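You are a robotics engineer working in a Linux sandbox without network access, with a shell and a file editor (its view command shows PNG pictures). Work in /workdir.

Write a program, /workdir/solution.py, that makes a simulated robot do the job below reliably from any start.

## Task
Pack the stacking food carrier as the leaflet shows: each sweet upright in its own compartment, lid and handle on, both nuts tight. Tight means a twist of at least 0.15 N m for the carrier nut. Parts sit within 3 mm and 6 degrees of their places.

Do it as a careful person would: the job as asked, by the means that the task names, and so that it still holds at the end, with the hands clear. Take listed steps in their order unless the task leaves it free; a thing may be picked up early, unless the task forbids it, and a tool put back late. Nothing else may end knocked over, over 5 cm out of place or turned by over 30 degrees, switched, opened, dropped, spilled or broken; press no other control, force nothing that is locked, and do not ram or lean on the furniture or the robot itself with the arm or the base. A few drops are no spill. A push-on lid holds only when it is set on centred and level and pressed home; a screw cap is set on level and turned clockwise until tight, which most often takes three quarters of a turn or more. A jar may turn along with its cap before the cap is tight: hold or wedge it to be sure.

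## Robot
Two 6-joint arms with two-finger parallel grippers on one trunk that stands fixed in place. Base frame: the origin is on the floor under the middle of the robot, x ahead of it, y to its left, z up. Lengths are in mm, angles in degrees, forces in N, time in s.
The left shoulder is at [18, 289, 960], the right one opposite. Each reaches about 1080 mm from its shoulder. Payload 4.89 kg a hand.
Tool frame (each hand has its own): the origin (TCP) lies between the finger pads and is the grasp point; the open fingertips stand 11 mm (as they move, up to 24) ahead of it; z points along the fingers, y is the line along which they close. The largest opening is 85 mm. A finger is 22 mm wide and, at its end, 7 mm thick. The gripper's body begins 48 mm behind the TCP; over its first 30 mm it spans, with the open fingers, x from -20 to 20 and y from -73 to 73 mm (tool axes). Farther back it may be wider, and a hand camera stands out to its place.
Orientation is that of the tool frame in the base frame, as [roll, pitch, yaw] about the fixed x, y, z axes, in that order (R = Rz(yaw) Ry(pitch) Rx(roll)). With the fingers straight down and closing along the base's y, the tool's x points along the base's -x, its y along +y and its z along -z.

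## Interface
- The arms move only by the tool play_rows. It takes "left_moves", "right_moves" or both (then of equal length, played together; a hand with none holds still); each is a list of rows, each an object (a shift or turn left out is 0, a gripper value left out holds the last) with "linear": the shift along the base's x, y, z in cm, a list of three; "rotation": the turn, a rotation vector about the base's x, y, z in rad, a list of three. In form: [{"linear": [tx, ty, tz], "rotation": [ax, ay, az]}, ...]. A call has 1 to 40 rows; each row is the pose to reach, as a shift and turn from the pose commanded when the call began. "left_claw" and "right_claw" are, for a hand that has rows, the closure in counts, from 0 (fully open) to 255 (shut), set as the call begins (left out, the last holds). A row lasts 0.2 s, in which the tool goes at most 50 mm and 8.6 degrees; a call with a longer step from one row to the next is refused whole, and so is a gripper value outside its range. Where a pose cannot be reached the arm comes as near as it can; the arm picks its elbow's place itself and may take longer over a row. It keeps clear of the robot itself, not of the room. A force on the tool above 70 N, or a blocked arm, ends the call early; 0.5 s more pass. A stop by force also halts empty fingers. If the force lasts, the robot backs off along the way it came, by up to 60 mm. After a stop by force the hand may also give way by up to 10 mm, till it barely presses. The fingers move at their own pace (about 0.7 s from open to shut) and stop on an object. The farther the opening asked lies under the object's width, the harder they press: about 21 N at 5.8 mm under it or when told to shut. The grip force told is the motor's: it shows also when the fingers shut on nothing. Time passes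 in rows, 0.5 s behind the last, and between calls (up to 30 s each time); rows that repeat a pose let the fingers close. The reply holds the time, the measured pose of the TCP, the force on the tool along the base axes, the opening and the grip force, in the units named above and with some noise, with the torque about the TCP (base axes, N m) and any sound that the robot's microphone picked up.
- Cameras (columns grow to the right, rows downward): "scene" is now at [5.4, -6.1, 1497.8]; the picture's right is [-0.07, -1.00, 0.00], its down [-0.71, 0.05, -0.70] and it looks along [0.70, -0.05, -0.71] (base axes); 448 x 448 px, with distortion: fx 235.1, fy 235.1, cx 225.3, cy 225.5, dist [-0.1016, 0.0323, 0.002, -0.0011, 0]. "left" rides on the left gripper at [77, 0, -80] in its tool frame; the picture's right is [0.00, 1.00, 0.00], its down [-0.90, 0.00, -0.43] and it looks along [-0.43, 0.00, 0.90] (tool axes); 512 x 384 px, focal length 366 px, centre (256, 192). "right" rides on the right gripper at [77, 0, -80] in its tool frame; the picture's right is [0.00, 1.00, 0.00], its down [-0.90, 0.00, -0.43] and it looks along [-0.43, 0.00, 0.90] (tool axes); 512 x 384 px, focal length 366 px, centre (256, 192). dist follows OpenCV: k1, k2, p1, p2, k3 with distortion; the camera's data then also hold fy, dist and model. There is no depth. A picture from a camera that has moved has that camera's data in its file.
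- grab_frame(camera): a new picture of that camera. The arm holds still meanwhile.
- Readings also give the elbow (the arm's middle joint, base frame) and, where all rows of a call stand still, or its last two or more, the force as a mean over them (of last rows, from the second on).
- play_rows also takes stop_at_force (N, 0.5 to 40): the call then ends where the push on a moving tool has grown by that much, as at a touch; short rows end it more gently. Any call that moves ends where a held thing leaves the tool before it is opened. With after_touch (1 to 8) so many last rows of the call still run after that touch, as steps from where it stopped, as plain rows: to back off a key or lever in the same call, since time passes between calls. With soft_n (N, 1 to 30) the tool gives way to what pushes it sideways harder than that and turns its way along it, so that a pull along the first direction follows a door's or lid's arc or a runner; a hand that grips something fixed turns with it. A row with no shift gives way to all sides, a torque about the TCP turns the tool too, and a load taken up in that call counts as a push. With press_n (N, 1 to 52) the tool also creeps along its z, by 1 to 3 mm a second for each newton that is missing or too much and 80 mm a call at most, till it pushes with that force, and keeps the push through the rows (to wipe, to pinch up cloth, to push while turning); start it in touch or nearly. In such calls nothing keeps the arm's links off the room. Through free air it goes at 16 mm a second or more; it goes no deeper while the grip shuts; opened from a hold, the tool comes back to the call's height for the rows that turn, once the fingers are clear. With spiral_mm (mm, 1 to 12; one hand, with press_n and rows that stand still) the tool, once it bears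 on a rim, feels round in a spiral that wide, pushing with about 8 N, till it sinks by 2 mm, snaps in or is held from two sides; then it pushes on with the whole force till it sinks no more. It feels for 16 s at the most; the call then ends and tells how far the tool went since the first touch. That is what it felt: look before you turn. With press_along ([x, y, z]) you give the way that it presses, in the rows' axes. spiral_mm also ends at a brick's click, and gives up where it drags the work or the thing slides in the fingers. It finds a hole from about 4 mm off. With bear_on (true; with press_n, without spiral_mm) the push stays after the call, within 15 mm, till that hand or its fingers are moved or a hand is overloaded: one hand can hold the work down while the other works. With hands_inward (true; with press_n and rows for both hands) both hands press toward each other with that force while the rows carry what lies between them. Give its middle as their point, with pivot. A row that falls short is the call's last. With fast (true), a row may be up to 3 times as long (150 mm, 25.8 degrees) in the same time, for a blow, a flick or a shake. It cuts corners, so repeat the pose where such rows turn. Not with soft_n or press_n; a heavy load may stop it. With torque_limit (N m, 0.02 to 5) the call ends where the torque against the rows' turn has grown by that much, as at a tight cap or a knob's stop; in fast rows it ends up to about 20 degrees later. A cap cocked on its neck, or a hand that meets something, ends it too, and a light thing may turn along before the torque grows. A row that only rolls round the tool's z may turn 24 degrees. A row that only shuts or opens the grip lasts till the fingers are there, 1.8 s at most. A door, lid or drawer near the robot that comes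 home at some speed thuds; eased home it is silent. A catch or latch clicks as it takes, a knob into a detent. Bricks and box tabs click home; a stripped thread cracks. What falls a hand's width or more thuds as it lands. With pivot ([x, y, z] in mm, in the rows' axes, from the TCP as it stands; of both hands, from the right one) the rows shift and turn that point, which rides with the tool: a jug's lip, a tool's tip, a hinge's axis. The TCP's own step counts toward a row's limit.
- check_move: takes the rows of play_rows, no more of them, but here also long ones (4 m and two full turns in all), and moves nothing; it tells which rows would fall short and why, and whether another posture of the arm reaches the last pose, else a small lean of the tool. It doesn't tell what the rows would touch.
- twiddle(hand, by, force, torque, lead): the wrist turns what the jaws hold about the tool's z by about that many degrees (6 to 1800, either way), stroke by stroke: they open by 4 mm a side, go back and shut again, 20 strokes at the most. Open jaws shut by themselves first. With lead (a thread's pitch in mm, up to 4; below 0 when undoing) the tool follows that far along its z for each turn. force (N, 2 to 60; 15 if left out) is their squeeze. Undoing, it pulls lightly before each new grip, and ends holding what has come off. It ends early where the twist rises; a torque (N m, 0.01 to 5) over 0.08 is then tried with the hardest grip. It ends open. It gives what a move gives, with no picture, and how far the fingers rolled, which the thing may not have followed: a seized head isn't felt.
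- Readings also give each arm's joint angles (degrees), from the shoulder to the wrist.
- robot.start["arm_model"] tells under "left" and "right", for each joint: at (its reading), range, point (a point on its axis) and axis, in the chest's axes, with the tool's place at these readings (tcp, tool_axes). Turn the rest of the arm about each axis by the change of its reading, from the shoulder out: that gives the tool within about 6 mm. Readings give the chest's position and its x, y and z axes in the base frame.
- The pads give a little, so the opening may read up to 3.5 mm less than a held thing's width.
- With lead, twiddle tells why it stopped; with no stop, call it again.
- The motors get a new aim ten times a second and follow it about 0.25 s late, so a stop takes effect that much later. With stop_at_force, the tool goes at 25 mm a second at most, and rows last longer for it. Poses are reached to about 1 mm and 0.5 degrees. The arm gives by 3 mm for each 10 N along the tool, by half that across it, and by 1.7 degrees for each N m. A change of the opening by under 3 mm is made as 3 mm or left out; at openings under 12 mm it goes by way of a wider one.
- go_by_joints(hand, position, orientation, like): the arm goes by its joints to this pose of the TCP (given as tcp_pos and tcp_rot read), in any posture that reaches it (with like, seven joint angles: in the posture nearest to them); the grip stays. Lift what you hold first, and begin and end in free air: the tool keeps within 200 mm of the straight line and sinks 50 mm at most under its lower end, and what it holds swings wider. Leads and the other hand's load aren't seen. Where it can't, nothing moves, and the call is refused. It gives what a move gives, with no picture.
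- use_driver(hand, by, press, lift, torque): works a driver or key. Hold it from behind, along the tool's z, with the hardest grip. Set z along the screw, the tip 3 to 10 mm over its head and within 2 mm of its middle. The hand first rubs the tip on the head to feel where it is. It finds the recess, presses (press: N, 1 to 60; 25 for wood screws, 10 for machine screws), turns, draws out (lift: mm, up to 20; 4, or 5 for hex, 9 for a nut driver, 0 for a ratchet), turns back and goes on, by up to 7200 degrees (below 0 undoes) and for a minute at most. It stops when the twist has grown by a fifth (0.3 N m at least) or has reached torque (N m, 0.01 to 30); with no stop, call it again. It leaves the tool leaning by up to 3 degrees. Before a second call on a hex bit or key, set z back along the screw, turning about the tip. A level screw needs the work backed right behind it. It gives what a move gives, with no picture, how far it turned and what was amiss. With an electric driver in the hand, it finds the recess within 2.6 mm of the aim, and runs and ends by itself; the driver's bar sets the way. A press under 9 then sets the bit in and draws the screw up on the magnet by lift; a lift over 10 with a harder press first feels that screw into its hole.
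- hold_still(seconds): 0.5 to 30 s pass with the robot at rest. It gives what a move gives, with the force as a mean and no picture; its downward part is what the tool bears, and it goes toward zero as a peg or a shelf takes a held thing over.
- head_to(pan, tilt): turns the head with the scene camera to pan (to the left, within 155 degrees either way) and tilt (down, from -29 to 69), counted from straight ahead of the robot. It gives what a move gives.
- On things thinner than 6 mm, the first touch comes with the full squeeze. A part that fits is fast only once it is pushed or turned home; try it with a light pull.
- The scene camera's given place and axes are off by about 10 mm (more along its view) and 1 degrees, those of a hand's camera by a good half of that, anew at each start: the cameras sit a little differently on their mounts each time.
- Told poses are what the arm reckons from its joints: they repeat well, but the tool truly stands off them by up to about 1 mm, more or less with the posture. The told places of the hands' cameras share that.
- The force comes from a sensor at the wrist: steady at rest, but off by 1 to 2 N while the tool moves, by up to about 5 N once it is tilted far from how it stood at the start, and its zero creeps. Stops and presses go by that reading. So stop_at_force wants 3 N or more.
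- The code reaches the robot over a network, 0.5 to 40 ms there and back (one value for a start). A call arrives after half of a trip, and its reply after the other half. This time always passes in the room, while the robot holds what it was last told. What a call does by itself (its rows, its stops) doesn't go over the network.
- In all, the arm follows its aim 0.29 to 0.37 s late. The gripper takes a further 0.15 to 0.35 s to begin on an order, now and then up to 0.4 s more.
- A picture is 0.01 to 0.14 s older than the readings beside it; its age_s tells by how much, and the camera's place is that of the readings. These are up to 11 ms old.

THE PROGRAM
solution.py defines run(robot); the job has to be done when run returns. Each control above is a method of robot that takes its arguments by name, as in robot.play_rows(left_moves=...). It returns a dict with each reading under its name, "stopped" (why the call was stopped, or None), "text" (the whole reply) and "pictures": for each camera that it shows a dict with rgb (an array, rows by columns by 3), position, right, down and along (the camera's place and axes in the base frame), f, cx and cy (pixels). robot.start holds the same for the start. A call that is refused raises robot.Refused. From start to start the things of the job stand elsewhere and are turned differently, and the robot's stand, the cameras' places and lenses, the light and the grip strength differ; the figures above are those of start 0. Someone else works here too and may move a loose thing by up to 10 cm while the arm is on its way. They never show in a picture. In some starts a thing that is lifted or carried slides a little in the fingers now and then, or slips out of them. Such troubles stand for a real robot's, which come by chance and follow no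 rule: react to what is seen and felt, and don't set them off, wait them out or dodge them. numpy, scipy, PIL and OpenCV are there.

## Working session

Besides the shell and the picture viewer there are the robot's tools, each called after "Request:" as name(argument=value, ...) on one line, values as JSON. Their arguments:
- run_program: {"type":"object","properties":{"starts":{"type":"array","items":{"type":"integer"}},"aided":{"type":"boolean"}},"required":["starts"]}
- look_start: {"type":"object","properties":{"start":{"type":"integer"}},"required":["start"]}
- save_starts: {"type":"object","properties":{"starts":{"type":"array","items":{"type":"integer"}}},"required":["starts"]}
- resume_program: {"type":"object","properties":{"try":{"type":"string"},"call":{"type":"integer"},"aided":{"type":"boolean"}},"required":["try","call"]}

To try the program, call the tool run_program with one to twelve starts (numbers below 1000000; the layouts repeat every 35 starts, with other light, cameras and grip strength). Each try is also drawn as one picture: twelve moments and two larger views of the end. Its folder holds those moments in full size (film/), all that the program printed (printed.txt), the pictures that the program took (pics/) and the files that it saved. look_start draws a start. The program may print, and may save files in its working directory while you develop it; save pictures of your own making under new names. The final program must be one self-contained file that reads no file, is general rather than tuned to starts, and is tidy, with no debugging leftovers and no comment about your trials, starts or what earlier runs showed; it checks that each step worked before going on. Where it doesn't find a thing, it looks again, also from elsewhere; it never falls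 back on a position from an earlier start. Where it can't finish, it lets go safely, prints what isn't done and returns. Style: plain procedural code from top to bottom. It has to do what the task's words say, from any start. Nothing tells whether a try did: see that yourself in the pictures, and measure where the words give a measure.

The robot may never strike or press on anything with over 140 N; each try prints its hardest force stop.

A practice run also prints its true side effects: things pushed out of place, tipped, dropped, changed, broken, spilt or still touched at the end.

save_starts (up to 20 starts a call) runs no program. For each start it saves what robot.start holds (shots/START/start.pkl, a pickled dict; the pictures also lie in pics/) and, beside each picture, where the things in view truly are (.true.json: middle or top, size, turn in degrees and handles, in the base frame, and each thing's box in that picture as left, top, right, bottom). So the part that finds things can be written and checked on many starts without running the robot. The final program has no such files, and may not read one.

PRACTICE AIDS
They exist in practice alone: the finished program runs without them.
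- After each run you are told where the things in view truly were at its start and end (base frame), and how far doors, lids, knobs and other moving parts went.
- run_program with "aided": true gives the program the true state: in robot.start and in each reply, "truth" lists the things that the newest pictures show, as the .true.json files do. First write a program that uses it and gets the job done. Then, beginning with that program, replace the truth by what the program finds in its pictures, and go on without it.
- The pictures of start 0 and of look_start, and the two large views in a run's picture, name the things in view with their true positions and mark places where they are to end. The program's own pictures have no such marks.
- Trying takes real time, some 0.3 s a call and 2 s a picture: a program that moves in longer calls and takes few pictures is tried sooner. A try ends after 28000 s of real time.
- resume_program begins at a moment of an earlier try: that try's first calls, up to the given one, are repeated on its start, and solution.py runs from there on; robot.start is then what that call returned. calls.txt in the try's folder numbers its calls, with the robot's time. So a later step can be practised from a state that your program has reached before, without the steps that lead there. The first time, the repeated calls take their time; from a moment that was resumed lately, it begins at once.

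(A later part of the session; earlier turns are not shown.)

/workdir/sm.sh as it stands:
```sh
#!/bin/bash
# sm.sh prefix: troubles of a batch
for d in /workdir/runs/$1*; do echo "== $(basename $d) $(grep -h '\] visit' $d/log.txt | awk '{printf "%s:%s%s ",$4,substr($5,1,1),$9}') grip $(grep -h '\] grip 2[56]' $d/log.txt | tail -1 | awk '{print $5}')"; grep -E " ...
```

Request:
run_program(starts=[6,8,9,10,11,12,13,14,15,16], aided=true)

```text
start 6: the program ran to its end; ended at 1176 s after 531 calls; force stops 0; side effects: none; picture: runs/023_start6/film.png
truly, at the start (base frame, mm): carrier frame middle [763.0, -18.0, 803.0], turned 92.0 degrees; blue carrier tin middle [751.0, 212.0, 746.0], turned -59.0 degrees; yellow carrier tin middle [782.0, 340.0, 746.0], turned -59.0 degrees; white carrier tin middle [891.0, 178.0, 746.0], turned -59.0 degrees; carrier lid middle [922.0, 307.0, 738.0], turned -104.0 degrees; carrier handle middle [916.0, -261.0, 751.0], turned -90.0 degrees; green jelly mould middle [693.0, -197.0, 738.0], turned -90.0 degrees; green jelly mould middle [679.0, -263.0, 738.0], turned -33.0 degrees; green jelly mould middle [693.0, -329.0, 738.0], turned -90.0 degrees; green jelly mould middle [693.0, -395.0, 738.0], turned -90.0 degrees; pink jelly mould middle [761.0, -197.0, 738.0], turned -90.0 degrees; pink jelly mould middle [761.0, -263.0, 738.0], turned -90.0 degrees; pink jelly mould middle [761.0, -329.0, 738.0], turned -90.0 degrees; pink jelly mould middle [832.0, -461.0, 734.0], turned -85.0 degrees; layer cake middle [838.0, -211.0, 737.0], turned -90.0 degrees; layer cake middle [855.0, -305.0, 737.0], turned -154.0 degrees
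truly, at the end (base frame, mm): carrier frame middle [763.0, -18.0, 803.0], turned 92.0 degrees; blue carrier tin middle [762.0, -17.0, 750.0], turned -88.0 degrees; yellow carrier tin middle [763.0, -17.0, 794.0], turned -89.0 degrees; white carrier tin middle [763.0, -17.0, 838.0], turned -89.0 degrees; carrier lid middle [762.0, -18.0, 868.0], turned -131.0 degrees; carrier handle middle [763.0, -18.0, 891.0], turned -89.0 degrees; carrier nut middle [821.0, -363.0, 731.0], turned -167.0 degrees
Trouble: the handle or a part beside it isn't in its place.
Trouble: no handle was found.
Trouble: the handle isn't where it was.
Trouble: no handle was found.
Trouble: no handle was found.
sim 1176 real 1478 calls 531

start 8: the program ran to its end; ended at 1205 s after 567 calls; force stops 0; side effects: none; picture: runs/023_start8/film.png
truly, at the start (base frame, mm): carrier frame middle [814.0, 11.0, 803.0], turned -16.0 degrees; blue carrier tin middle [754.0, 261.0, 746.0], turned -53.0 degrees; yellow carrier tin middle [772.0, 392.0, 746.0], turned -53.0 degrees; white carrier tin middle [896.0, 241.0, 746.0], turned -53.0 degrees; carrier lid middle [915.0, 372.0, 738.0], turned -98.0 degrees; carrier handle middle [966.0, -261.0, 751.0], turned -90.0 degrees; green jelly mould middle [743.0, -197.0, 738.0], turned -90.0 degrees; green jelly mould middle [743.0, -263.0, 738.0], turned -90.0 degrees; green jelly mould middle [753.0, -361.0, 738.0], turned -15.0 degrees; green jelly mould middle [806.0, -395.0, 738.0], turned 6.0 degrees; pink jelly mould middle [811.0, -197.0, 738.0], turned -90.0 degrees; pink jelly mould middle [811.0, -263.0, 738.0], turned -90.0 degrees; pink jelly mould middle [732.0, -452.0, 734.0], turned 170.0 degrees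; pink jelly mould middle [868.0, -460.0, 734.0], turned 36.0 degrees; layer cake middle [888.0, -211.0, 737.0], turned -90.0 degrees; layer cake middle [888.0, -303.0, 737.0], turned -90.0 degrees
truly, at the end (base frame, mm): carrier frame middle [770.0, 16.0, 803.0], turned -16.0 degrees; blue carrier tin middle [771.0, 16.0, 750.0], turned -15.0 degrees; yellow carrier tin middle [771.0, 16.0, 794.0], turned -16.0 degrees; white carrier tin middle [771.0, 16.0, 838.0], turned -16.0 degrees; carrier lid middle [772.0, 15.0, 868.0], turned -127.0 degrees; carrier handle middle [769.0, 16.0, 892.0], turned 164.0 degrees; carrier nut middle [800.0, -459.0, 727.0], turned -14.0 degrees
Trouble: the handle or a part beside it isn't in its place.
Trouble: no handle was found.
Trouble: no handle was found.
Trouble: no handle was found.
Trouble: no handle was found.
sim 1205 real 1531 calls 567

start 9: the program ran to its end; ended at 1204 s after 559 calls; force stops 0; side effects: none; picture: runs/023_start9/film.png
truly, at the start (base frame, mm): carrier frame middle [769.0, 116.0, 803.0], turned 59.0 degrees; blue carrier tin middle [694.0, 362.0, 746.0], turned -52.0 degrees; yellow carrier tin middle [709.0, 493.0, 746.0], turned -52.0 degrees; white carrier tin middle [837.0, 345.0, 746.0], turned -52.0 degrees; carrier lid middle [852.0, 476.0, 738.0], turned -97.0 degrees; carrier handle middle [869.0, -158.0, 751.0], turned -92.0 degrees; green jelly mould middle [636.0, -93.0, 738.0], turned -91.0 degrees; green jelly mould middle [628.0, -170.0, 738.0], turned 38.0 degrees; green jelly mould middle [635.0, -225.0, 738.0], turned -91.0 degrees; green jelly mould middle [634.0, -291.0, 738.0], turned -91.0 degrees; pink jelly mould middle [704.0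, -94.0, 738.0], turned -91.0 degrees; pink jelly mould middle [754.0, -351.0, 734.0], turned 93.0 degrees; pink jelly mould middle [703.0, -226.0, 738.0], turned -91.0 degrees; pink jelly mould middle [697.0, -363.0, 734.0], turned 60.0 degrees; layer cake middle [781.0, -109.0, 737.0], turned -91.0 degrees; layer cake middle [796.0, -229.0, 737.0], turned -95.0 degrees
truly, at the end (base frame, mm): carrier frame middle [715.0, 65.0, 803.0], turned 59.0 degrees; blue carrier tin middle [716.0, 65.0, 750.0], turned 59.0 degrees; yellow carrier tin middle [716.0, 65.0, 794.0], turned -120.0 degrees; white carrier tin middle [715.0, 64.0, 838.0], turned 59.0 degrees; carrier lid middle [715.0, 64.0, 868.0], turned -125.0 degrees; carrier handle middle [715.0, 65.0, 891.0], turned -121.0 degrees; carrier nut middle [852.0, -363.0, 727.0], turned -127.0 degrees; carrier nut middle [794.0, -289.0, 731.0], turned -91.0 degrees
Trouble: the handle or a part beside it isn't in its place.
Trouble: no handle was found.
Trouble: no handle was found.
Trouble: no handle was found.
Trouble: no handle was found.
sim 1204 real 1552 calls 559

start 10: the program ran to its end; ended at 1289 s after 590 calls; force stops 0; side effects: none; picture: runs/023_start10/film.png
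truly, at the start (base frame, mm): carrier frame middle [706.0, 110.0, 803.0], turned 172.0 degrees; blue carrier tin middle [694.0, 363.0, 746.0], turned -43.0 degrees; yellow carrier tin middle [690.0, 495.0, 746.0], turned -43.0 degrees; white carrier tin middle [837.0, 367.0, 746.0], turned -43.0 degrees; carrier lid middle [834.0, 499.0, 738.0], turned -88.0 degrees; carrier handle middle [866.0, -161.0, 751.0], turned -90.0 degrees; green jelly mould middle [643.0, -97.0, 738.0], turned -90.0 degrees; green jelly mould middle [618.0, -307.0, 738.0], turned -49.0 degrees; green jelly mould middle [643.0, -229.0, 738.0], turned -90.0 degrees; green jelly mould middle [855.0, -283.0, 738.0], turned 6.0 degrees; pink jelly mould middle [711.0, -97.0, 738.0], turned -90.0 degrees; pink jelly mould middle [711.0, -163.0, 738.0], turned -90.0 degrees; pink jelly mould middle [720.0, -273.0, 738.0], turned 178.0 degrees; pink jelly mould middle [715.0, -362.0, 734.0], turned 32.0 degrees; layer cake middle [788.0, -111.0, 737.0], turned -90.0 degrees; layer cake middle [783.0, -216.0, 737.0], turned -122.0 degrees
truly, at the end (base frame, mm): carrier frame middle [705.0, 108.0, 803.0], turned 172.0 degrees; blue carrier tin middle [706.0, 107.0, 750.0], turned -8.0 degrees; yellow carrier tin middle [705.0, 108.0, 794.0], turned -9.0 degrees; white carrier tin middle [705.0, 108.0, 838.0], turned -9.0 degrees; carrier lid middle [705.0, 108.0, 868.0], turned -110.0 degrees; carrier handle middle [706.0, 108.0, 891.0], turned 172.0 degrees; carrier nut middle [892.0, -362.0, 727.0], turned 173.0 degrees; carrier nut middle [784.0, -299.0, 731.0], turned -6.0 degrees; brown tin tray middle [764.0, 431.0, 726.0], turned -88.0 degrees
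Trouble: the handle or a part beside it isn't in its place.
Trouble: no handle was found.
Trouble: no handle was found.
Trouble: no handle was found.
Trouble: no handle was found.
sim 1289 real 1808 calls 590

start 11: the program ran to its end; ended at 1415 s after 617 calls; force stops 0; side effects: none; picture: runs/023_start11/film.png
truly, at the start (base frame, mm): carrier frame middle [808.0, 32.0, 803.0], turned -86.0 degrees; blue carrier tin middle [728.0, 278.0, 746.0], turned -37.0 degrees; yellow carrier tin middle [709.0, 409.0, 746.0], turned -37.0 degrees; white carrier tin middle [870.0, 298.0, 746.0], turned -37.0 degrees; carrier lid middle [852.0, 429.0, 738.0], turned -82.0 degrees; carrier handle middle [916.0, -211.0, 751.0], turned -90.0 degrees; green jelly mould middle [693.0, -147.0, 738.0], turned -90.0 degrees; green jelly mould middle [693.0, -213.0, 738.0], turned -90.0 degrees; green jelly mould middle [718.0, -408.0, 734.0], turned 152.0 degrees; green jelly mould middle [678.0, -304.0, 738.0], turned 152.0 degrees; pink jelly mould middle [761.0, -147.0, 738.0], turned -90.0 degrees; pink jelly mould middle [785.0, -205.0, 738.0], turned -2.0 degrees; pink jelly mould middle [761.0, -279.0, 738.0], turned -90.0 degrees; pink jelly mould middle [801.0, -356.0, 738.0], turned -111.0 degrees; layer cake middle [838.0, -161.0, 737.0], turned -90.0 degrees; layer cake middle [846.0, -280.0, 737.0], turned -25.0 degrees
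truly, at the end (base frame, mm): carrier frame middle [794.0, 14.0, 803.0], turned -88.0 degrees; blue carrier tin middle [794.0, 15.0, 750.0], turned -87.0 degrees; yellow carrier tin middle [795.0, 14.0, 794.0], turned -87.0 degrees; white carrier tin middle [793.0, 14.0, 838.0], turned -88.0 degrees; carrier lid middle [793.0, 15.0, 868.0], turned -123.0 degrees; carrier handle middle [795.0, 14.0, 891.0], turned -88.0 degrees; carrier nut middle [791.0, 85.0, 877.0], turned -60.0 degrees; carrier nut middle [797.0, -57.0, 877.0], turned -102.0 degrees
Trouble: the handle slipped out.
Trouble: the handle doesn't sit in the fingers.
Trouble: the handle or a part beside it isn't in its place.
sim 1415 real 2026 calls 617

start 12: the program ran to its end; ended at 1393 s after 683 calls; force stops 0; side effects: rt nut1 is still touched; picture: runs/023_start12/film.png
truly, at the start (base frame, mm): carrier frame middle [762.0, 48.0, 803.0], turned -125.0 degrees; blue carrier tin middle [719.0, 328.0, 746.0], turned -65.0 degrees; yellow carrier tin middle [764.0, 452.0, 746.0], turned -65.0 degrees; white carrier tin middle [854.0, 279.0, 746.0], turned -65.0 degrees; carrier lid middle [900.0, 403.0, 738.0], turned -110.0 degrees; carrier handle middle [916.0, -211.0, 751.0], turned -90.0 degrees; green jelly mould middle [693.0, -147.0, 738.0], turned -90.0 degrees; green jelly mould middle [804.0, -412.0, 734.0], turned 141.0 degrees; green jelly mould middle [909.0, -408.0, 734.0], turned 91.0 degrees; green jelly mould middle [684.0, -238.0, 738.0], turned -120.0 degrees; pink jelly mould middle [761.0, -147.0, 738.0], turned -90.0 degrees; pink jelly mould middle [735.0, -411.0, 734.0], turned -67.0 degrees; pink jelly mould middle [768.0, -268.0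, 738.0], turned -75.0 degrees; pink jelly mould middle [733.0, -337.0, 738.0], turned 179.0 degrees; layer cake middle [838.0, -161.0, 737.0], turned -90.0 degrees; layer cake middle [838.0, -253.0, 737.0], turned -90.0 degrees
truly, at the end (base frame, mm): carrier frame middle [740.0, 30.0, 803.0], turned -124.0 degrees; blue carrier tin middle [740.0, 30.0, 750.0], turned 56.0 degrees; yellow carrier tin middle [740.0, 30.0, 794.0], turned -124.0 degrees; white carrier tin middle [740.0, 31.0, 838.0], turned 56.0 degrees; carrier lid middle [741.0, 31.0, 868.0], turned -142.0 degrees; carrier handle middle [743.0, 30.0, 892.0], turned -124.0 degrees; carrier nut middle [460.0, -419.0, 1026.0], turned -74.0 degrees
Trouble: the fingers missed the cake.
Trouble: the handle or a part beside it isn't in its place.
Trouble: the nut doesn't go on the rods.
Trouble: the nut doesn't go on the rods.
Trouble: the nut doesn't go on the rods.
sim 1394 real 1869 calls 683

start 13: the program ran to its end; ended at 1191 s after 555 calls; force stops 0; side effects: none; picture: runs/023_start13/film.png
truly, at the start (base frame, mm): carrier frame middle [710.0, 40.0, 803.0], turned 128.0 degrees; blue carrier tin middle [658.0, 299.0, 746.0], turned -53.0 degrees; yellow carrier tin middle [677.0, 430.0, 746.0], turned -53.0 degrees; white carrier tin middle [801.0, 279.0, 746.0], turned -53.0 degrees; carrier lid middle [819.0, 410.0, 738.0], turned -98.0 degrees; carrier handle middle [866.0, -211.0, 751.0], turned -90.0 degrees; green jelly mould middle [643.0, -147.0, 738.0], turned -90.0 degrees; green jelly mould middle [684.0, -220.0, 738.0], turned 66.0 degrees; green jelly mould middle [621.0, -244.0, 738.0], turned 116.0 degrees; green jelly mould middle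 [643.0, -345.0, 738.0], turned -90.0 degrees; pink jelly mould middle [711.0, -147.0, 738.0], turned -90.0 degrees; pink jelly mould middle [739.0, -218.0, 738.0], turned -7.0 degrees; pink jelly mould middle [727.0, -292.0, 738.0], turned -36.0 degrees; pink jelly mould middle [824.0, -405.0, 734.0], turned -136.0 degrees; layer cake middle [788.0, -161.0, 737.0], turned -90.0 degrees; layer cake middle [788.0, -253.0, 737.0], turned -90.0 degrees
truly, at the end (base frame, mm): carrier frame middle [710.0, 40.0, 803.0], turned 128.0 degrees; blue carrier tin middle [710.0, 41.0, 750.0], turned -52.0 degrees; yellow carrier tin middle [710.0, 41.0, 794.0], turned -52.0 degrees; white carrier tin middle [710.0, 41.0, 838.0], turned -52.0 degrees; carrier lid middle [710.0, 41.0, 868.0], turned -133.0 degrees; carrier handle middle [711.0, 40.0, 891.0], turned 128.0 degrees; carrier nut middle [701.0, -408.0, 727.0], turned -37.0 degrees; carrier nut middle [750.0, -346.0, 731.0], turned 161.0 degrees; brown tin tray middle [739.0, 354.0, 726.0], turned -98.0 degrees
Trouble: the handle or a part beside it isn't in its place.
Trouble: no handle was found.
Trouble: no handle was found.
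Trouble: no handle was found.
Trouble: no handle was found.
sim 1191 real 1636 calls 555

start 14: the program ran to its end; ended at 1496 s after 670 calls; force stops 0; side effects: none; picture: runs/023_start14/film.png
truly, at the start (base frame, mm): carrier frame middle [854.0, -77.0, 803.0], turned -24.0 degrees; blue carrier tin middle [753.0, 152.0, 746.0], turned -42.0 degrees; yellow carrier tin middle [747.0, 284.0, 746.0], turned -42.0 degrees; white carrier tin middle [897.0, 158.0, 746.0], turned -42.0 degrees; carrier lid middle [891.0, 290.0, 738.0], turned -87.0 degrees; carrier handle middle [902.0, -299.0, 751.0], turned -89.0 degrees; green jelly mould middle [678.0, -240.0, 738.0], turned -89.0 degrees; green jelly mould middle [686.0, -379.0, 738.0], turned -91.0 degrees; green jelly mould middle [723.0, -506.0, 734.0], turned 143.0 degrees; green jelly mould middle [682.0, -438.0, 738.0], turned -89.0 degrees; pink jelly mould middle [746.0, -239.0, 738.0], turned -89.0 degrees; pink jelly mould middle [747.0, -304.0, 738.0], turned -89.0 degrees; pink jelly mould middle [762.0, -354.0, 738.0], turned 86.0 degrees; pink jelly mould middle [794.0, -450.0, 738.0], turned 27.0 degrees; layer cake middle [823.0, -251.0, 737.0], turned -89.0 degrees; layer cake middle [825.0, -343.0, 737.0], turned -89.0 degrees
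truly, at the end (base frame, mm): carrier frame middle [744.0, -13.0, 803.0], turned -21.0 degrees; blue carrier tin middle [743.0, -13.0, 750.0], turned -22.0 degrees; yellow carrier tin middle [744.0, -13.0, 794.0], turned -21.0 degrees; white carrier tin middle [743.0, -12.0, 838.0], turned -21.0 degrees; carrier lid middle [744.0, -13.0, 868.0], turned -105.0 degrees; carrier handle middle [744.0, -12.0, 891.0], turned -22.0 degrees; carrier nut middle [678.0, 13.0, 877.0], turned -138.0 degrees; carrier nut middle [810.0, -38.0, 877.0], turned 164.0 degrees
Trouble: the fingers missed the pink jelly.
Trouble: the handle or a part beside it isn't in its place.
Trouble: the nut didn't come down on its place.
sim 1496 real 2100 calls 670

start 15: the program ran to its end; ended at 1548 s after 773 calls; force stops 0; side effects: rt nut1 is still touched; picture: runs/023_start15/film.png
truly, at the start (base frame, mm): carrier frame middle [662.0, 48.0, 803.0], turned 61.0 degrees; blue carrier tin middle [676.0, 314.0, 746.0], turned -43.0 degrees; yellow carrier tin middle [672.0, 446.0, 746.0], turned -43.0 degrees; white carrier tin middle [820.0, 319.0, 746.0], turned -43.0 degrees; carrier lid middle [816.0, 451.0, 738.0], turned -88.0 degrees; carrier handle middle [866.0, -201.0, 751.0], turned -91.0 degrees; green jelly mould middle [644.0, -133.0, 738.0], turned -91.0 degrees; green jelly mould middle [618.0, -200.0, 738.0], turned -89.0 degrees; green jelly mould middle [705.0, -270.0, 738.0], turned -107.0 degrees; green jelly mould middle [625.0, -411.0, 734.0], turned -169.0 degrees; pink jelly mould middle [712.0, -134.0, 738.0], turned -91.0 degrees; pink jelly mould middle [711.0, -200.0, 738.0], turned -91.0 degrees; pink jelly mould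 middle [733.0, -408.0, 734.0], turned 135.0 degrees; pink jelly mould middle [615.0, -325.0, 738.0], turned 85.0 degrees; layer cake middle [789.0, -150.0, 737.0], turned -91.0 degrees; layer cake middle [808.0, -229.0, 737.0], turned -136.0 degrees
truly, at the end (base frame, mm): carrier frame middle [662.0, 48.0, 803.0], turned 61.0 degrees; blue carrier tin middle [662.0, 48.0, 750.0], turned 62.0 degrees; yellow carrier tin middle [662.0, 49.0, 794.0], turned -119.0 degrees; white carrier tin middle [663.0, 48.0, 838.0], turned 61.0 degrees; carrier lid middle [663.0, 48.0, 868.0], turned -115.0 degrees; carrier handle middle [663.0, 49.0, 892.0], turned -119.0 degrees; carrier nut middle [831.0, -403.0, 727.0], turned -180.0 degrees; carrier nut middle [459.0, -420.0, 1026.0], turned -20.0 degrees; brown tin tray middle [746.0, 383.0, 726.0], turned -88.0 degrees
Trouble: the handle or a part beside it isn't in its place.
Trouble: the nut doesn't go on the rods.
Trouble: the nut doesn't go on the rods.
Trouble: the nut doesn't go on the rods.
Trouble: the nut doesn't go on the rods.
sim 1548 real 2112 calls 773

start 16: the program ran to its end; ended at 1250 s after 563 calls; force stops 0; side effects: none; picture: runs/023_start16/film.png
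truly, at the start (base frame, mm): carrier frame middle [736.0, 20.0, 803.0], turned -58.0 degrees; blue carrier tin middle [711.0, 253.0, 746.0], turned -52.0 degrees; yellow carrier tin middle [727.0, 384.0, 746.0], turned -52.0 degrees; white carrier tin middle [854.0, 236.0, 746.0], turned -52.0 degrees; carrier lid middle [870.0, 367.0, 738.0], turned -97.0 degrees; carrier handle middle [866.0, -211.0, 751.0], turned -90.0 degrees; green jelly mould middle [643.0, -147.0, 738.0], turned -90.0 degrees; green jelly mould middle [643.0, -213.0, 738.0], turned -90.0 degrees; green jelly mould middle [625.0, -343.0, 738.0], turned 171.0 degrees; green jelly mould middle [682.0, -437.0, 734.0], turned 42.0 degrees; pink jelly mould middle [711.0, -147.0, 738.0], turned -90.0 degrees; pink jelly mould middle [711.0, -213.0, 738.0], turned -90.0 degrees; pink jelly mould middle [750.0, -412.0, 734.0], turned 64.0 degrees; pink jelly mould middle [692.0, -337.0, 738.0], turned 96.0 degrees; layer cake middle [788.0, -161.0, 737.0], turned -90.0 degrees; layer cake middle [853.0, -338.0, 737.0], turned -87.0 degrees
truly, at the end (base frame, mm): carrier frame middle [736.0, 20.0, 803.0], turned -58.0 degrees; blue carrier tin middle [736.0, 20.0, 750.0], turned -58.0 degrees; yellow carrier tin middle [736.0, 21.0, 794.0], turned -58.0 degrees; white carrier tin middle [736.0, 21.0, 838.0], turned -58.0 degrees; carrier lid middle [736.0, 21.0, 868.0], turned -138.0 degrees; carrier handle middle [736.0, 21.0, 891.0], turned 121.0 degrees; carrier nut middle [755.0, -320.0, 731.0], turned -119.0 degrees; carrier nut middle [772.0, -267.0, 731.0], turned 119.0 degrees
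Trouble: the fingers missed the green jelly.
Trouble: the handle or a part beside it isn't in its place.
Trouble: no handle was found.
Trouble: no handle was found.
Trouble: no handle was found.
sim 1250 real 1724 calls 563
```

```bash
cd /workdir && ./sm.sh 023
```

```text
== 023_start10  grip 
[388 892] TROUBLE the handle or a part beside it isn't in its place
[439 992] TROUBLE no handle was found
[489 1090] TROUBLE no handle was found
[539 1188] TROUBLE no handle was found
[589 1286] TROUBLE no handle was found
== 023_start11 15:Ny95.3 16:Ty94.8 15:Fy94.8 16:Ty92.3 15:Ty92.2  grip 43.6
[349 793] STOP stopped in row 5 (right hand): the held thing left the tool;
[349 795] TROUBLE the handle slipped out
[350 795] TROUBLE the handle doesn't sit in the fingers
[396 887] TROUBLE the handle or a part beside it isn't in its place
== 023_start12  grip 35.2
[298 697] STOP stopped in row 1 (right hand): the held thing left the tool;
[298 699] TROUBLE the fingers missed the cake
[390 894] TROUBLE the handle or a part beside it isn't in its place
[457 1030] entry TOUCH6[-0.23 0.1 9.52] [-0.2 0.6 0.6]
[461 1035] entry TOUCH6[-0.25 -0.01 9.55] [0.2 0. 0.4]
[466 1041] entry TOUCH6[-0.26 -0.31 9.67] [0.2 0.3 0.9]
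[471 1048] entry TOUCH6[ 0.24 -0.06 9.85] [-0.5 0.8 0.4]
[475 1053] entry TOUCH6[-0.1 -0.27 9.46] [-0.3 0.5 0. ]
[479 1058] entry TOUCH6[-0.47 -0.2 9.62] [-0.7 0.6 0.4]
[483 1064] entry TOUCH6[-0.1 0.24 9.77] [0.3 0.6 0.5]
[487 1069] entry TOUCH6[-0.28 -0.19 9.68] [0. 1. 1.]
[492 1075] entry TOUCH6[-0.33 -0.22 9.79] [0.2 0.3 0.5]
[497 1081] entry TOUCH4[-0.25 0.14 9.66] [-0.5 0.6 0.7]
[497 1081] TROUBLE the nut doesn't go on the rods
[546 1179] entry TOUCH6[ 0.59 -0.2 9.58] [-0.7 0.7 0.8]
[551 1186] entry TOUCH6[-0.24 -0.77 9.5 ] [-0.3 1.2 0.3]
[555 1191] entry TOUCH6[-0.49 -0.58 9.72] [-0.7 1. 1.1]
[559 1197] entry TOUCH6[ 0.74 -0.34 9.75] [0. 0.9 0.1]
[564 1203] entry TOUCH4[-0.38 -0.04 9.58] [-1. 1.1 0.4]
[569 1209] entry TOUCH6[ 0.5 -0.43 9.58] [-0.4 0.8 0.5]
[573 1214] entry TOUCH6[-0.24 -0.69 9.39] [-0.3 0.4 1.3]
[579 1222] entry TOUCH6[-0.7 0.3 9.62] [-0.4 0.6 1.1]
[585 1229] entry TOUCH6[-0.47 -0.24 9.68] [-0.6 0.7 0.8]
[589 1234] entry TOUCH6[-0.18 -0.57 9.72] [-0.2 0.3 1.4]
[589 1234] TROUBLE the nut doesn't go on the rods
[636 1333] entry TOUCH6[ 0.03 -0.1 9.64] [0.1 0.7 1.3]
[642 1340] entry TOUCH6[0.18 0.12 9.72] [-0.5 0.6 0.8]
[647 1346] entry TOUCH5[ 0.12 -0.07 9.63] [0.5 0.8 0.5]
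[653 1353] entry TOUCH6[-0.01 -0.56 9.59] [-0.2 0.7 0.8]
[658 1359] entry TOUCH6[-0.27 0.1 9.55] [-1. 0.7 0.4]
[663 1365] entry TOUCH6[-0.59 0.09 9.68] [-0.1 1. 0.8]
[668 1372] entry TOUCH5[-0.19 0.17 9.48] [0.2 0.6 0.2]
[673 1378] entry TOUCH6[-0.2 0.29 9.67] [-0.6 0.6 0.4]
[678 1384] entry TOUCH4[-0.7 0.05 9.59] [0.2 0.2 0.3]
[682 1389] entry TOUCH6[ 0.11 -0.01 9.41] [-0.6 0.4 1.3]
[682 1389] TROUBLE the nut doesn't go on the rods
== 023_start13  grip 
[280 641] STOP stopped in row 1 (right hand): the held thing left the tool;
[353 797] TROUBLE the handle or a part beside it isn't in its place
[404 895] TROUBLE no handle was found
[454 991] TROUBLE no handle was found
[504 1089] TROUBLE no handle was found
[554 1185] TROUBLE no handle was found
== 023_start14 15:Ny-23.3 16:Ty-23.2 15:Fy-23.7 16:Ty-20.1 15:Ty-20.1  grip 28.6
[184 434] TROUBLE the fingers missed the pink jelly
[379 862] TROUBLE the handle or a part beside it isn't in its place
[440 989] entry TOUCH6[ 0.51 -0.26 8.4 ] [ 0.4 -1.6 -0.7]
[445 996] entry TOUCH6[ 0.36 -0.33 8.69] [ 0.6 -1.3 -0.3]
[453 1005] TROUBLE the nut didn't come down on its place
[513 1124] entry TOUCH5[ 0.15 -0.14 9.73] [ 0.8 -0.3 0.4]
[517 1129] entry TOUCH5[ 0.14 -0.3 9.62] [ 1.4 -0.6 1.4]
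[521 1135] entry TOUCH4[ 0.25 -0.04 9.73] [ 1. -0.6 1.3]
[525 1141] entry TOUCH5[-0.02 0.07 9.63] [ 0.8 -0.6 1.3]
[530 1147] entry TOUCH5[ 0.31 -0.58 9.74] [ 0.8 -0.1 1.9]
== 023_start15  grip 42.4
[371 851] entry TOUCH6[ 0.36 0.04 20.35] [ 0.6 -0.9 0.1]
[377 858] entry TOUCH6[ 0.56 -0.91 20.24] [ 0.9 -0.5 -1.3]
[382 864] entry TOUCH5[-0.26 0.16 20.22] [ 1. -1.2 -1.2]
[394 885] TROUBLE the handle or a part beside it isn't in its place
[461 1020] entry TOUCH4[0.26 0.26 9.24] [ 0.6 -0.9 0.6]
[466 1027] entry TOUCH5[-0.32 0.06 9.43] [ 0.1 -0.6 0.2]
[470 1032] entry TOUCH6[0.56 0.3 9.26] [ 0.5 -0.8 0.6]
[475 1039] entry TOUCH5[-0.01 0.15 9.46] [ 1.5 -0.5 0.7]
[479 1044] entry TOUCH5[-0.1 0.08 9.45] [ 0.4 -0.3 0.6]
[483 1050] entry TOUCH5[0.31 0.37 9.36] [ 1.6 -0.2 0.2]
[488 1056] entry TOUCH5[0.71 0.74 9.65] [1.2 0.2 0.5]
[492 1062] entry TOUCH5[0.81 0.71 9.28] [1.2 0.3 0.3]
[497 1068] entry TOUCH6[-0.07 0.19 9.31] [ 0.9 -0.6 0.3]
[501 1074] entry TOUCH5[ 0.11 -0.15 9.57] [ 0.7 -0.7 -0.1]
[501 1074] TROUBLE the nut doesn't go on the rods
[550 1174] entry TOUCH5[-0.44 0.25 9.34] [ 0.5 -0.6 -0.3]
[554 1180] entry TOUCH5[-0.18 0.41 9.49] [ 1.4 0.1 -0.4]
[559 1187] entry TOUCH5[-0.32 -0.15 9.52] [-0.2 -0.7 0.8]
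[564 1193] entry TOUCH5[-0.11 0.12 9.3 ] [ 0.2 -0.8 -0.2]
[570 1201] entry TOUCH6[-0.06 -0.02 9.48] [ 0.3 -1.2 0.5]
[574 1206] entry TOUCH5[-0.59 0.34 9.46] [ 1.1 -0.7 -0.5]
[578 1212] entry TOUCH5[-0.48 0.31 9.18] [ 0.1 -0.7 0. ]
[583 1218] entry TOUCH5[ 0.11 -0.5 9.5 ] [ 0.7 -1.2 0.2]
[588 1225] entry TOUCH6[-0.11 0.01 9.49] [ 0.3 -1. -0.5]
[593 1232] entry TOUCH6[-0.07 -0.41 9.4 ] [ 1. -1.1 0.3]
[593 1232] TROUBLE the nut doesn't go on the rods
[641 1332] entry TOUCH6[-0.44 -0.1 9.63] [ 1.2 -1. -0.7]
[646 1339] entry TOUCH4[-0.56 0.17 9.64] [ 0.3 -0.8 0.7]
[651 1345] entry TOUCH5[-0.26 0.16 9.57] [ 1. -0.5 0. ]
[656 1351] entry TOUCH5[0.3 0.36 9.55] [ 0.6 -0.6 -0.1]
[661 1358] entry TOUCH4[-0.25 0.42 9.67] [ 0.4 -1.3 0.1]
[666 1364] entry TOUCH4[-0.19 -0.07 9.79] [ 0.4 -0.3 0.3]
[671 1370] entry TOUCH5[-0.05 -0. 9.58] [ 0.3 -0.5 0. ]
[676 1377] entry TOUCH5[-0.03 0.34 9.56] [ 0.7 -0.5 0.4]
[682 1384] entry TOUCH5[-0.16 0.23 9.67] [ 0.4 -0.8 0.4]
[686 1390] entry TOUCH6[-0.13 0. 9.72] [ 1.6 0.3 -0.2]
[686 1390] TROUBLE the nut doesn't go on the rods
[733 1490] entry TOUCH5[ 0.15 -0.7 9.57] [ 0.7 -0.7 -0.4]
[738 1497] entry TOUCH5[-0.63 -0.3 9.67] [ 0.3 -0.5 -0.5]
[743 1503] entry TOUCH5[ 0.04 -0.18 9.23] [ 0.8 -1.1 -0.4]
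[747 1509] entry TOUCH6[ 0.13 -0.43 9.28] [ 0.5 -0.5 -0.2]
[751 1515] entry TOUCH5[ 0.49 -0.1 9.39] [ 0.8 -1.2 -0.2]
[755 1520] entry TOUCH6[ 0.73 -0.41 9.34] [ 0.9 -0.6 0.1]
[760 1527] entry TOUCH4[ 0.32 -0.33 9.22] [ 0.7 -1.1 -1. ]
[764 1533] entry TOUCH6[0.55 0.06 9.37] [ 0.1 -1. 0.6]
[768 1538] entry TOUCH5[ 0.37 -0.39 9.37] [-0.1 -0.4 0.2]
[772 1544] entry TOUCH5[0.31 0.25 9.5 ] [ 1.1 -0.5 -0.3]
[772 1544] TROUBLE the nut doesn't go on the rods
== 023_start16  grip 
[115 272] TROUBLE the fingers missed the green jelly
[411 951] TROUBLE the handle or a part beside it isn't in its place
[462 1050] TROUBLE no handle was found
[512 1149] TROUBLE no handle was found
[562 1246] TROUBLE no handle was found
== 023_start6  grip 
[295 697] STOP stopped in row 1 (right hand): the held thing left the tool;
[350 816] TROUBLE the handle or a part beside it isn't in its place
[402 919] TROUBLE no handle was found
[426 965] TROUBLE the handle isn't where it was
[478 1068] TROUBLE no handle was found
[530 1171] TROUBLE no handle was found
== 023_start8  grip 
[308 692] STOP stopped in row 12 (right hand): the held thing left the tool
[365 811] TROUBLE the handle or a part beside it isn't in its place
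[416 910] TROUBLE no handle was found
[466 1011] TROUBLE no handle was found
[516 1106] TROUBLE no handle was found
[566 1202] TROUBLE no handle was found
== 023_start9  grip 
[282 657] STOP stopped in row 1 (right hand): the held thing left the tool;
[357 809] TROUBLE the handle or a part beside it isn't in its place
[408 908] TROUBLE no handle was found
[458 1007] TROUBLE no handle was found
[508 1104] TROUBLE no handle was found
[558 1201] TROUBLE no handle was found
```

```bash
cd /workdir && wc -l src/*.py && cat src/10_head.py src/20_shapes.py
```

```text
  101 src/10_head.py
  111 src/20_shapes.py
  203 src/30_see.py
   86 src/35_find.py
  144 src/40_move.py
  198 src/50_look.py
  324 src/60_work.py
 1167 total
"""Packs the stacking food carrier in the order of its leaflet.

Lengths are in mm and angles in degrees. A pose is a 4 x 4 matrix in the base
frame; the origin of a thing lies under its middle, at its foot.
"""
import cv2
import numpy as np
from scipy.optimize import least_squares
from scipy.spatial.transform import Rotation

HANDS = ("left", "right")
UP = np.array([0.0, 0.0, 1.0])

# The robot.
CAMERA_AT = np.array([77.0, 0.0, -80.0])
CLEAR_SIGHT = np.array([-0.33, 0.0, 0.944])
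WRIST_BACK, WRIST_LINK, WRIST_SIDE, ARM_LENGTH = 242.0, 100.0, 134.0, 815.0

# The parts. Each hand's readings are offset so that the table, as that hand sees it, lies at this height.
TABLE, TRAY_FLOOR = 720.0, 4.0
ROD_X, ROD_TOP, FRAME_FLOOR = 71.0, 166.0, 6.0
TIN_HEIGHT, TIN_WALL, TIN_FLOOR, LUG_TOP, LUG_BOTTOM = 44.0, 55.2, 3.8, 39.0, 31.0
PLATE_TOP, BAR_HEIGHT, NUT_HEIGHT = 5.0, 47.5, 14.0
TIN_SEAT, TIER, LID_SEAT, HANDLE_SEAT = 8.4, 44.0, 38.0, 145.0
THREAD, PITCH = 5.9, 1.0

# The leaflet's steps: each part with its place on the frame or, for sweets and the lid, in the top tin.
QUARTERS = [(x, y, TIN_FLOOR) for x in (22.6, -22.6) for y in (22.6, -22.6)]
STEPS = ([("blue tin", (0, 0, TIN_SEAT))] + [("green jelly", place) for place in QUARTERS]
         + [("yellow tin", (0, 0, TIN_SEAT + TIER))] + [("pink jelly", place) for place in QUARTERS]
         + [("white tin", (0, 0, TIN_SEAT + 2 * TIER))] + [("cake", (0, y, TIN_FLOOR)) for y in (19.2, -19.2)]
         + [("lid", (0, 0, LID_SEAT)), ("handle", (0, 0, HANDLE_SEAT))]
         + [("nut", (x, 0, HANDLE_SEAT + PLATE_TOP + THREAD)) for x in (ROD_X, -ROD_X)])

state = {}


# ---------------------------------------------------------------- poses

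def turn(vector):
    return Rotation.from_rotvec(np.array(vector, float), degrees=True).as_matrix()


def turn_between(start, end):
    return Rotation.from_matrix(end[:3, :3] @ start[:3, :3].T).as_rotvec(degrees=True)


def make_pose(position, yaw=0.0):
    pose = np.eye(4)
    pose[:3, :3] = turn(UP * yaw)
    pose[:3, 3] = position
    return pose


def tool_pose(position, yaw, lean=0.0):
    """Fingers down and camera looking along yaw; a lean swings the fingers that way too."""
    pose = make_pose(position, yaw)
    pose[:3, :3] = pose[:3, :3] @ turn([0, 180 - lean, 0])
    return pose


def shifted(pose, shift):
    return make_pose(shift) @ pose


def at_height(pose, z):
    return shifted(pose, UP * (z - pose[2, 3]))


def apply(pose, points):
    return np.asarray(points, float) @ pose[:3, :3].T + pose[:3, 3]


def seen_from(base, pose):
    return np.linalg.inv(base) @ pose


def wrap(angle, period=360.0):
    return (angle + period / 2) % period - period / 2


def heading(yaw):
    return turn(UP * yaw)[:, 0]


def bearing(vector):
    return np.degrees(np.arctan2(vector[1], vector[0]))


def yaw_of(pose):
    return wrap(bearing(pose[:3, 1]) - 90)


def tilt_of(pose):
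    return np.degrees(np.arccos(np.clip(pose[2, 2], -1, 1)))


def apart(one, other):
    return np.linalg.norm(one[:2, 3] - other[:2, 3])


# ---------------------------------------------------------------- shapes
# An outline has one row for each point of an edge: its place, the direction of the edge,
# the signed radius if it is the flank of a round bar, and the side that it shows from, if only from one.

def ring(x, z, radius, count, first=0.0, last=360.0):
    angle = np.radians(first + (np.arange(count) + 0.5) / count * (last - first))
    cos, sin, zero = np.cos(angle), np.sin(angle), np.zeros(count)
    return np.column_stack([x + radius * cos, radius * sin, zero + z, -sin, cos] + [zero] * 5)


def line(start, end, count, radius=0.0, side=(0, 0, 0)):
    span = np.subtract(end, start)
    points = start + np.outer(np.arange(1, count + 1) / (count + 1), span)
    return np.column_stack([points, np.tile([*(span / np.linalg.norm(span)), radius, *side], (count, 1))])


def bar(start, end, radius, count):
    return np.vstack([line(start, end, count, radius), line(start, end, count, -radius)])


def chain(corners, z, spacing):
    return np.vstack([line((*a, z), (*b, z), int(np.linalg.norm(np.subtract(a, b)) / spacing))
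                      for a, b in zip(corners, corners[1:])])


def moved(outline, pose):
    axes = pose[:3, :3].T
    return np.hstack([apply(pose, outline[:, :3]), outline[:, 3:6] @ axes, outline[:, 6:7], outline[:, 7:] @ axes])


def both_ends(*edges):
    half = np.vstack(edges)
    return np.vstack([half, moved(half, make_pose([0, 0, 0], 180))])


def block(xs, ys, zs):
    return np.array([[x, y, z] for x in xs for y in ys for z in zs], float)


def drum(x, radius, bottom, top):
    return np.vstack([ring(x, z, radius, 24)[:, :3] for z in (bottom, top)])


def rods(bottom):
    count = int(min((ROD_TOP - bottom) / 1.5, 30))
    return both_ends(bar((ROD_X, 0, bottom), (ROD_X, 0, ROD_TOP - 1), 2.9, count))


HAND_BLOCKS = [block((-18, 18), (-70, 70), (-48, -100)), block((-56, 38), (-38, 38), (-82, -240)),
               block((38, 98), (-18, 18), (-80, -116))]
LUGS = both_ends(ring(ROD_X, LUG_TOP, 9, 20, -130, 130), ring(ROD_X, LUG_TOP, 3.85, 14))
OUTLINES = {
    "tin": np.vstack([ring(0, TIN_HEIGHT, 57.2, 70), ring(0, TIN_HEIGHT, 53.7, 70), LUGS]),
    "frame": np.vstack([both_ends(ring(0, FRAME_FLOOR, 60, 36, 12, 168),
                                  chain([(60, -10), (81, -10), (81, 10), (60, 10)], FRAME_FLOOR, 3)),
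                        rods(10)[::2]]),
    "lid": np.vstack([ring(0, 9.6, 58.25, 80), ring(0, 26, 9.7, 20)]),
    "handle": np.vstack([both_ends(chain([(25, -11), (82, -11), (82, 11), (25, 11), (25, -11)], PLATE_TOP, 3),
                                   ring(ROD_X, PLATE_TOP, 3.85, 14), bar((32, 0, 8), (32, 0, 36), 4.2, 6)),
                         bar((-20, 0, BAR_HEIGHT), (20, 0, BAR_HEIGHT), 7, 10)]),
    "jelly": np.vstack([ring(0, 29, 5.05, 30), ring(0, 25, 17.3, 30)]),
    "cake": both_ends(line((-30, 16, 25), (30, 16, 25), 24, side=(0, -1, 0)), line((30, -16, 25), (30, 16, 25), 13, side=(-1, 0, 0)),
                      line((-30, 16, 21.4), (30, 16, 21.4), 24, side=(0, 1, 0)), line((30, -16, 21.4), (30, 16, 21.4), 13, side=(1, 0, 0))),
    "nut": np.vstack([ring(0, NUT_HEIGHT, 13.2, 36), ring(0, NUT_HEIGHT, 3.05, 16)]),
    "tray": both_ends(chain([(-130, -149), (130, -149)], 11, 6), chain([(136.5, -142), (136.5, 142)], 11, 6)),
}
SOLIDS = {kind: outline[:, :3] for kind, outline in OUTLINES.items()}
SOLIDS["tin"] = np.vstack([SOLIDS["tin"], drum(0, 54, 15, 30)])
HULLS = {"tin": [drum(0, 58, 0, TIN_HEIGHT), drum(ROD_X, 9, LUG_BOTTOM, LUG_TOP), drum(-ROD_X, 9, LUG_BOTTOM, LUG_TOP)],
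         "lid": [drum(0, 58.5, 5, 10)], "jelly": [drum(0, 18, 0, 28)], "nut": [drum(0, 13.2, 0, NUT_HEIGHT)],
         "handle": [block((-82, 82), (-11, 11), (0, PLATE_TOP)), block((-36, 36), (-7, 7), (0, 55))],
         "cake": [block((-30, 30), (-16, 16), (0, 25))]}
TIERS = {"frame": 30, "tin": TIN_HEIGHT, "lid": 12}
THREADED = ("tin", "handle", "nut")
SMALL = ("jelly", "cake", "nut")
ROUND = ("lid", "jelly", "nut")
RADIUS = {"tin": 57, "frame": 60, "lid": 58, "handle": 11, "jelly": 18, "cake": 16, "nut": 13, "tray": 137}

# Each part's kind, number and colour: the limits of its hue and of its saturation.
PARTS = {"tray": ("tray", 2, None),
         "blue tin": ("tin", 1, (190, 240, 0.3, 1)),
         "yellow tin": ("tin", 1, (35, 65, 0.5, 1)),
         "lid": ("lid", 1, (348, 375, 0.3, 1)),
         "white tin": ("tin", 1, (0, 360, 0, 0.3)),
         "frame": ("frame", 1, None),
         "handle": ("handle", 1, None),
         "green jelly": ("jelly", 4, (105, 170, 0.2, 1)),
         "pink jelly": ("jelly", 4, (310, 354, 0.12, 0.7)),
         "nut": ("nut", 2, (348, 372, 0.3, 1)),
         "cake": ("cake", 2, (5, 28, 0.1, 1))}

# For each kind the openings to come down on it, to grip it and to let it go, and its width in the grip.
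OPENINGS = {"tin": (24, 0, 14, 3), "frame": (34, 0, 30, 6), "lid": (44, 0, 34, 20), "handle": (40, 0, 30, 14),
            "jelly": (50, 30, 39, 35.5), "cake": (74, 55.5, 64, 56), "nut": (38, 0, 34, 26)}

# The ways to hold each kind: a cost, and the tool's pose in the thing's frame.
GRIPS = {
    "tin": [(abs(angle - 70) / 20, tool_pose(TIN_WALL * heading(side * angle) + UP * 48, side * (angle + 90)))
            for side in (1, -1) for angle in (70, 80)],
    "frame": [(abs(lean) / 20, tool_pose([ROD_X, 0, 150], yaw, lean)) for yaw in (90, -90) for lean in (0, 10, 20, 30)],
    "lid": [(lean / 10, tool_pose([0, 0, 39 + lean / 5], 0, lean)) for lean in (0, 10, 20)],
    "handle": [(abs(lean) / 10, tool_pose([-9 - lean / 4, 0, 60], 0, lean)) for lean in (0, 10, -10, 20)],
    "jelly": [(abs(lean) / 40 + abs(x) / 10, tool_pose([x - lean / 4, 0, 37], 0, lean))
              for lean in (0, 10, -10, 20) for x in (0, 2, -2)],
    "cake": [(abs(y) / 10 + lean / 10, tool_pose([0, y - lean / 4, 27], 90, lean)) for y in (0, 3, -3) for lean in (0, 10)],
    "nut": [((8 - depth) / 3 + lean, tool_pose([-lean / 3, 0, NUT_HEIGHT + 24.2 - depth], 0, lean))
            for depth in (8, 6, 4) for lean in (0, 15)],
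}
TURNING_GRIP = tool_pose([0, 0, NUT_HEIGHT + 14.5], 0)
```

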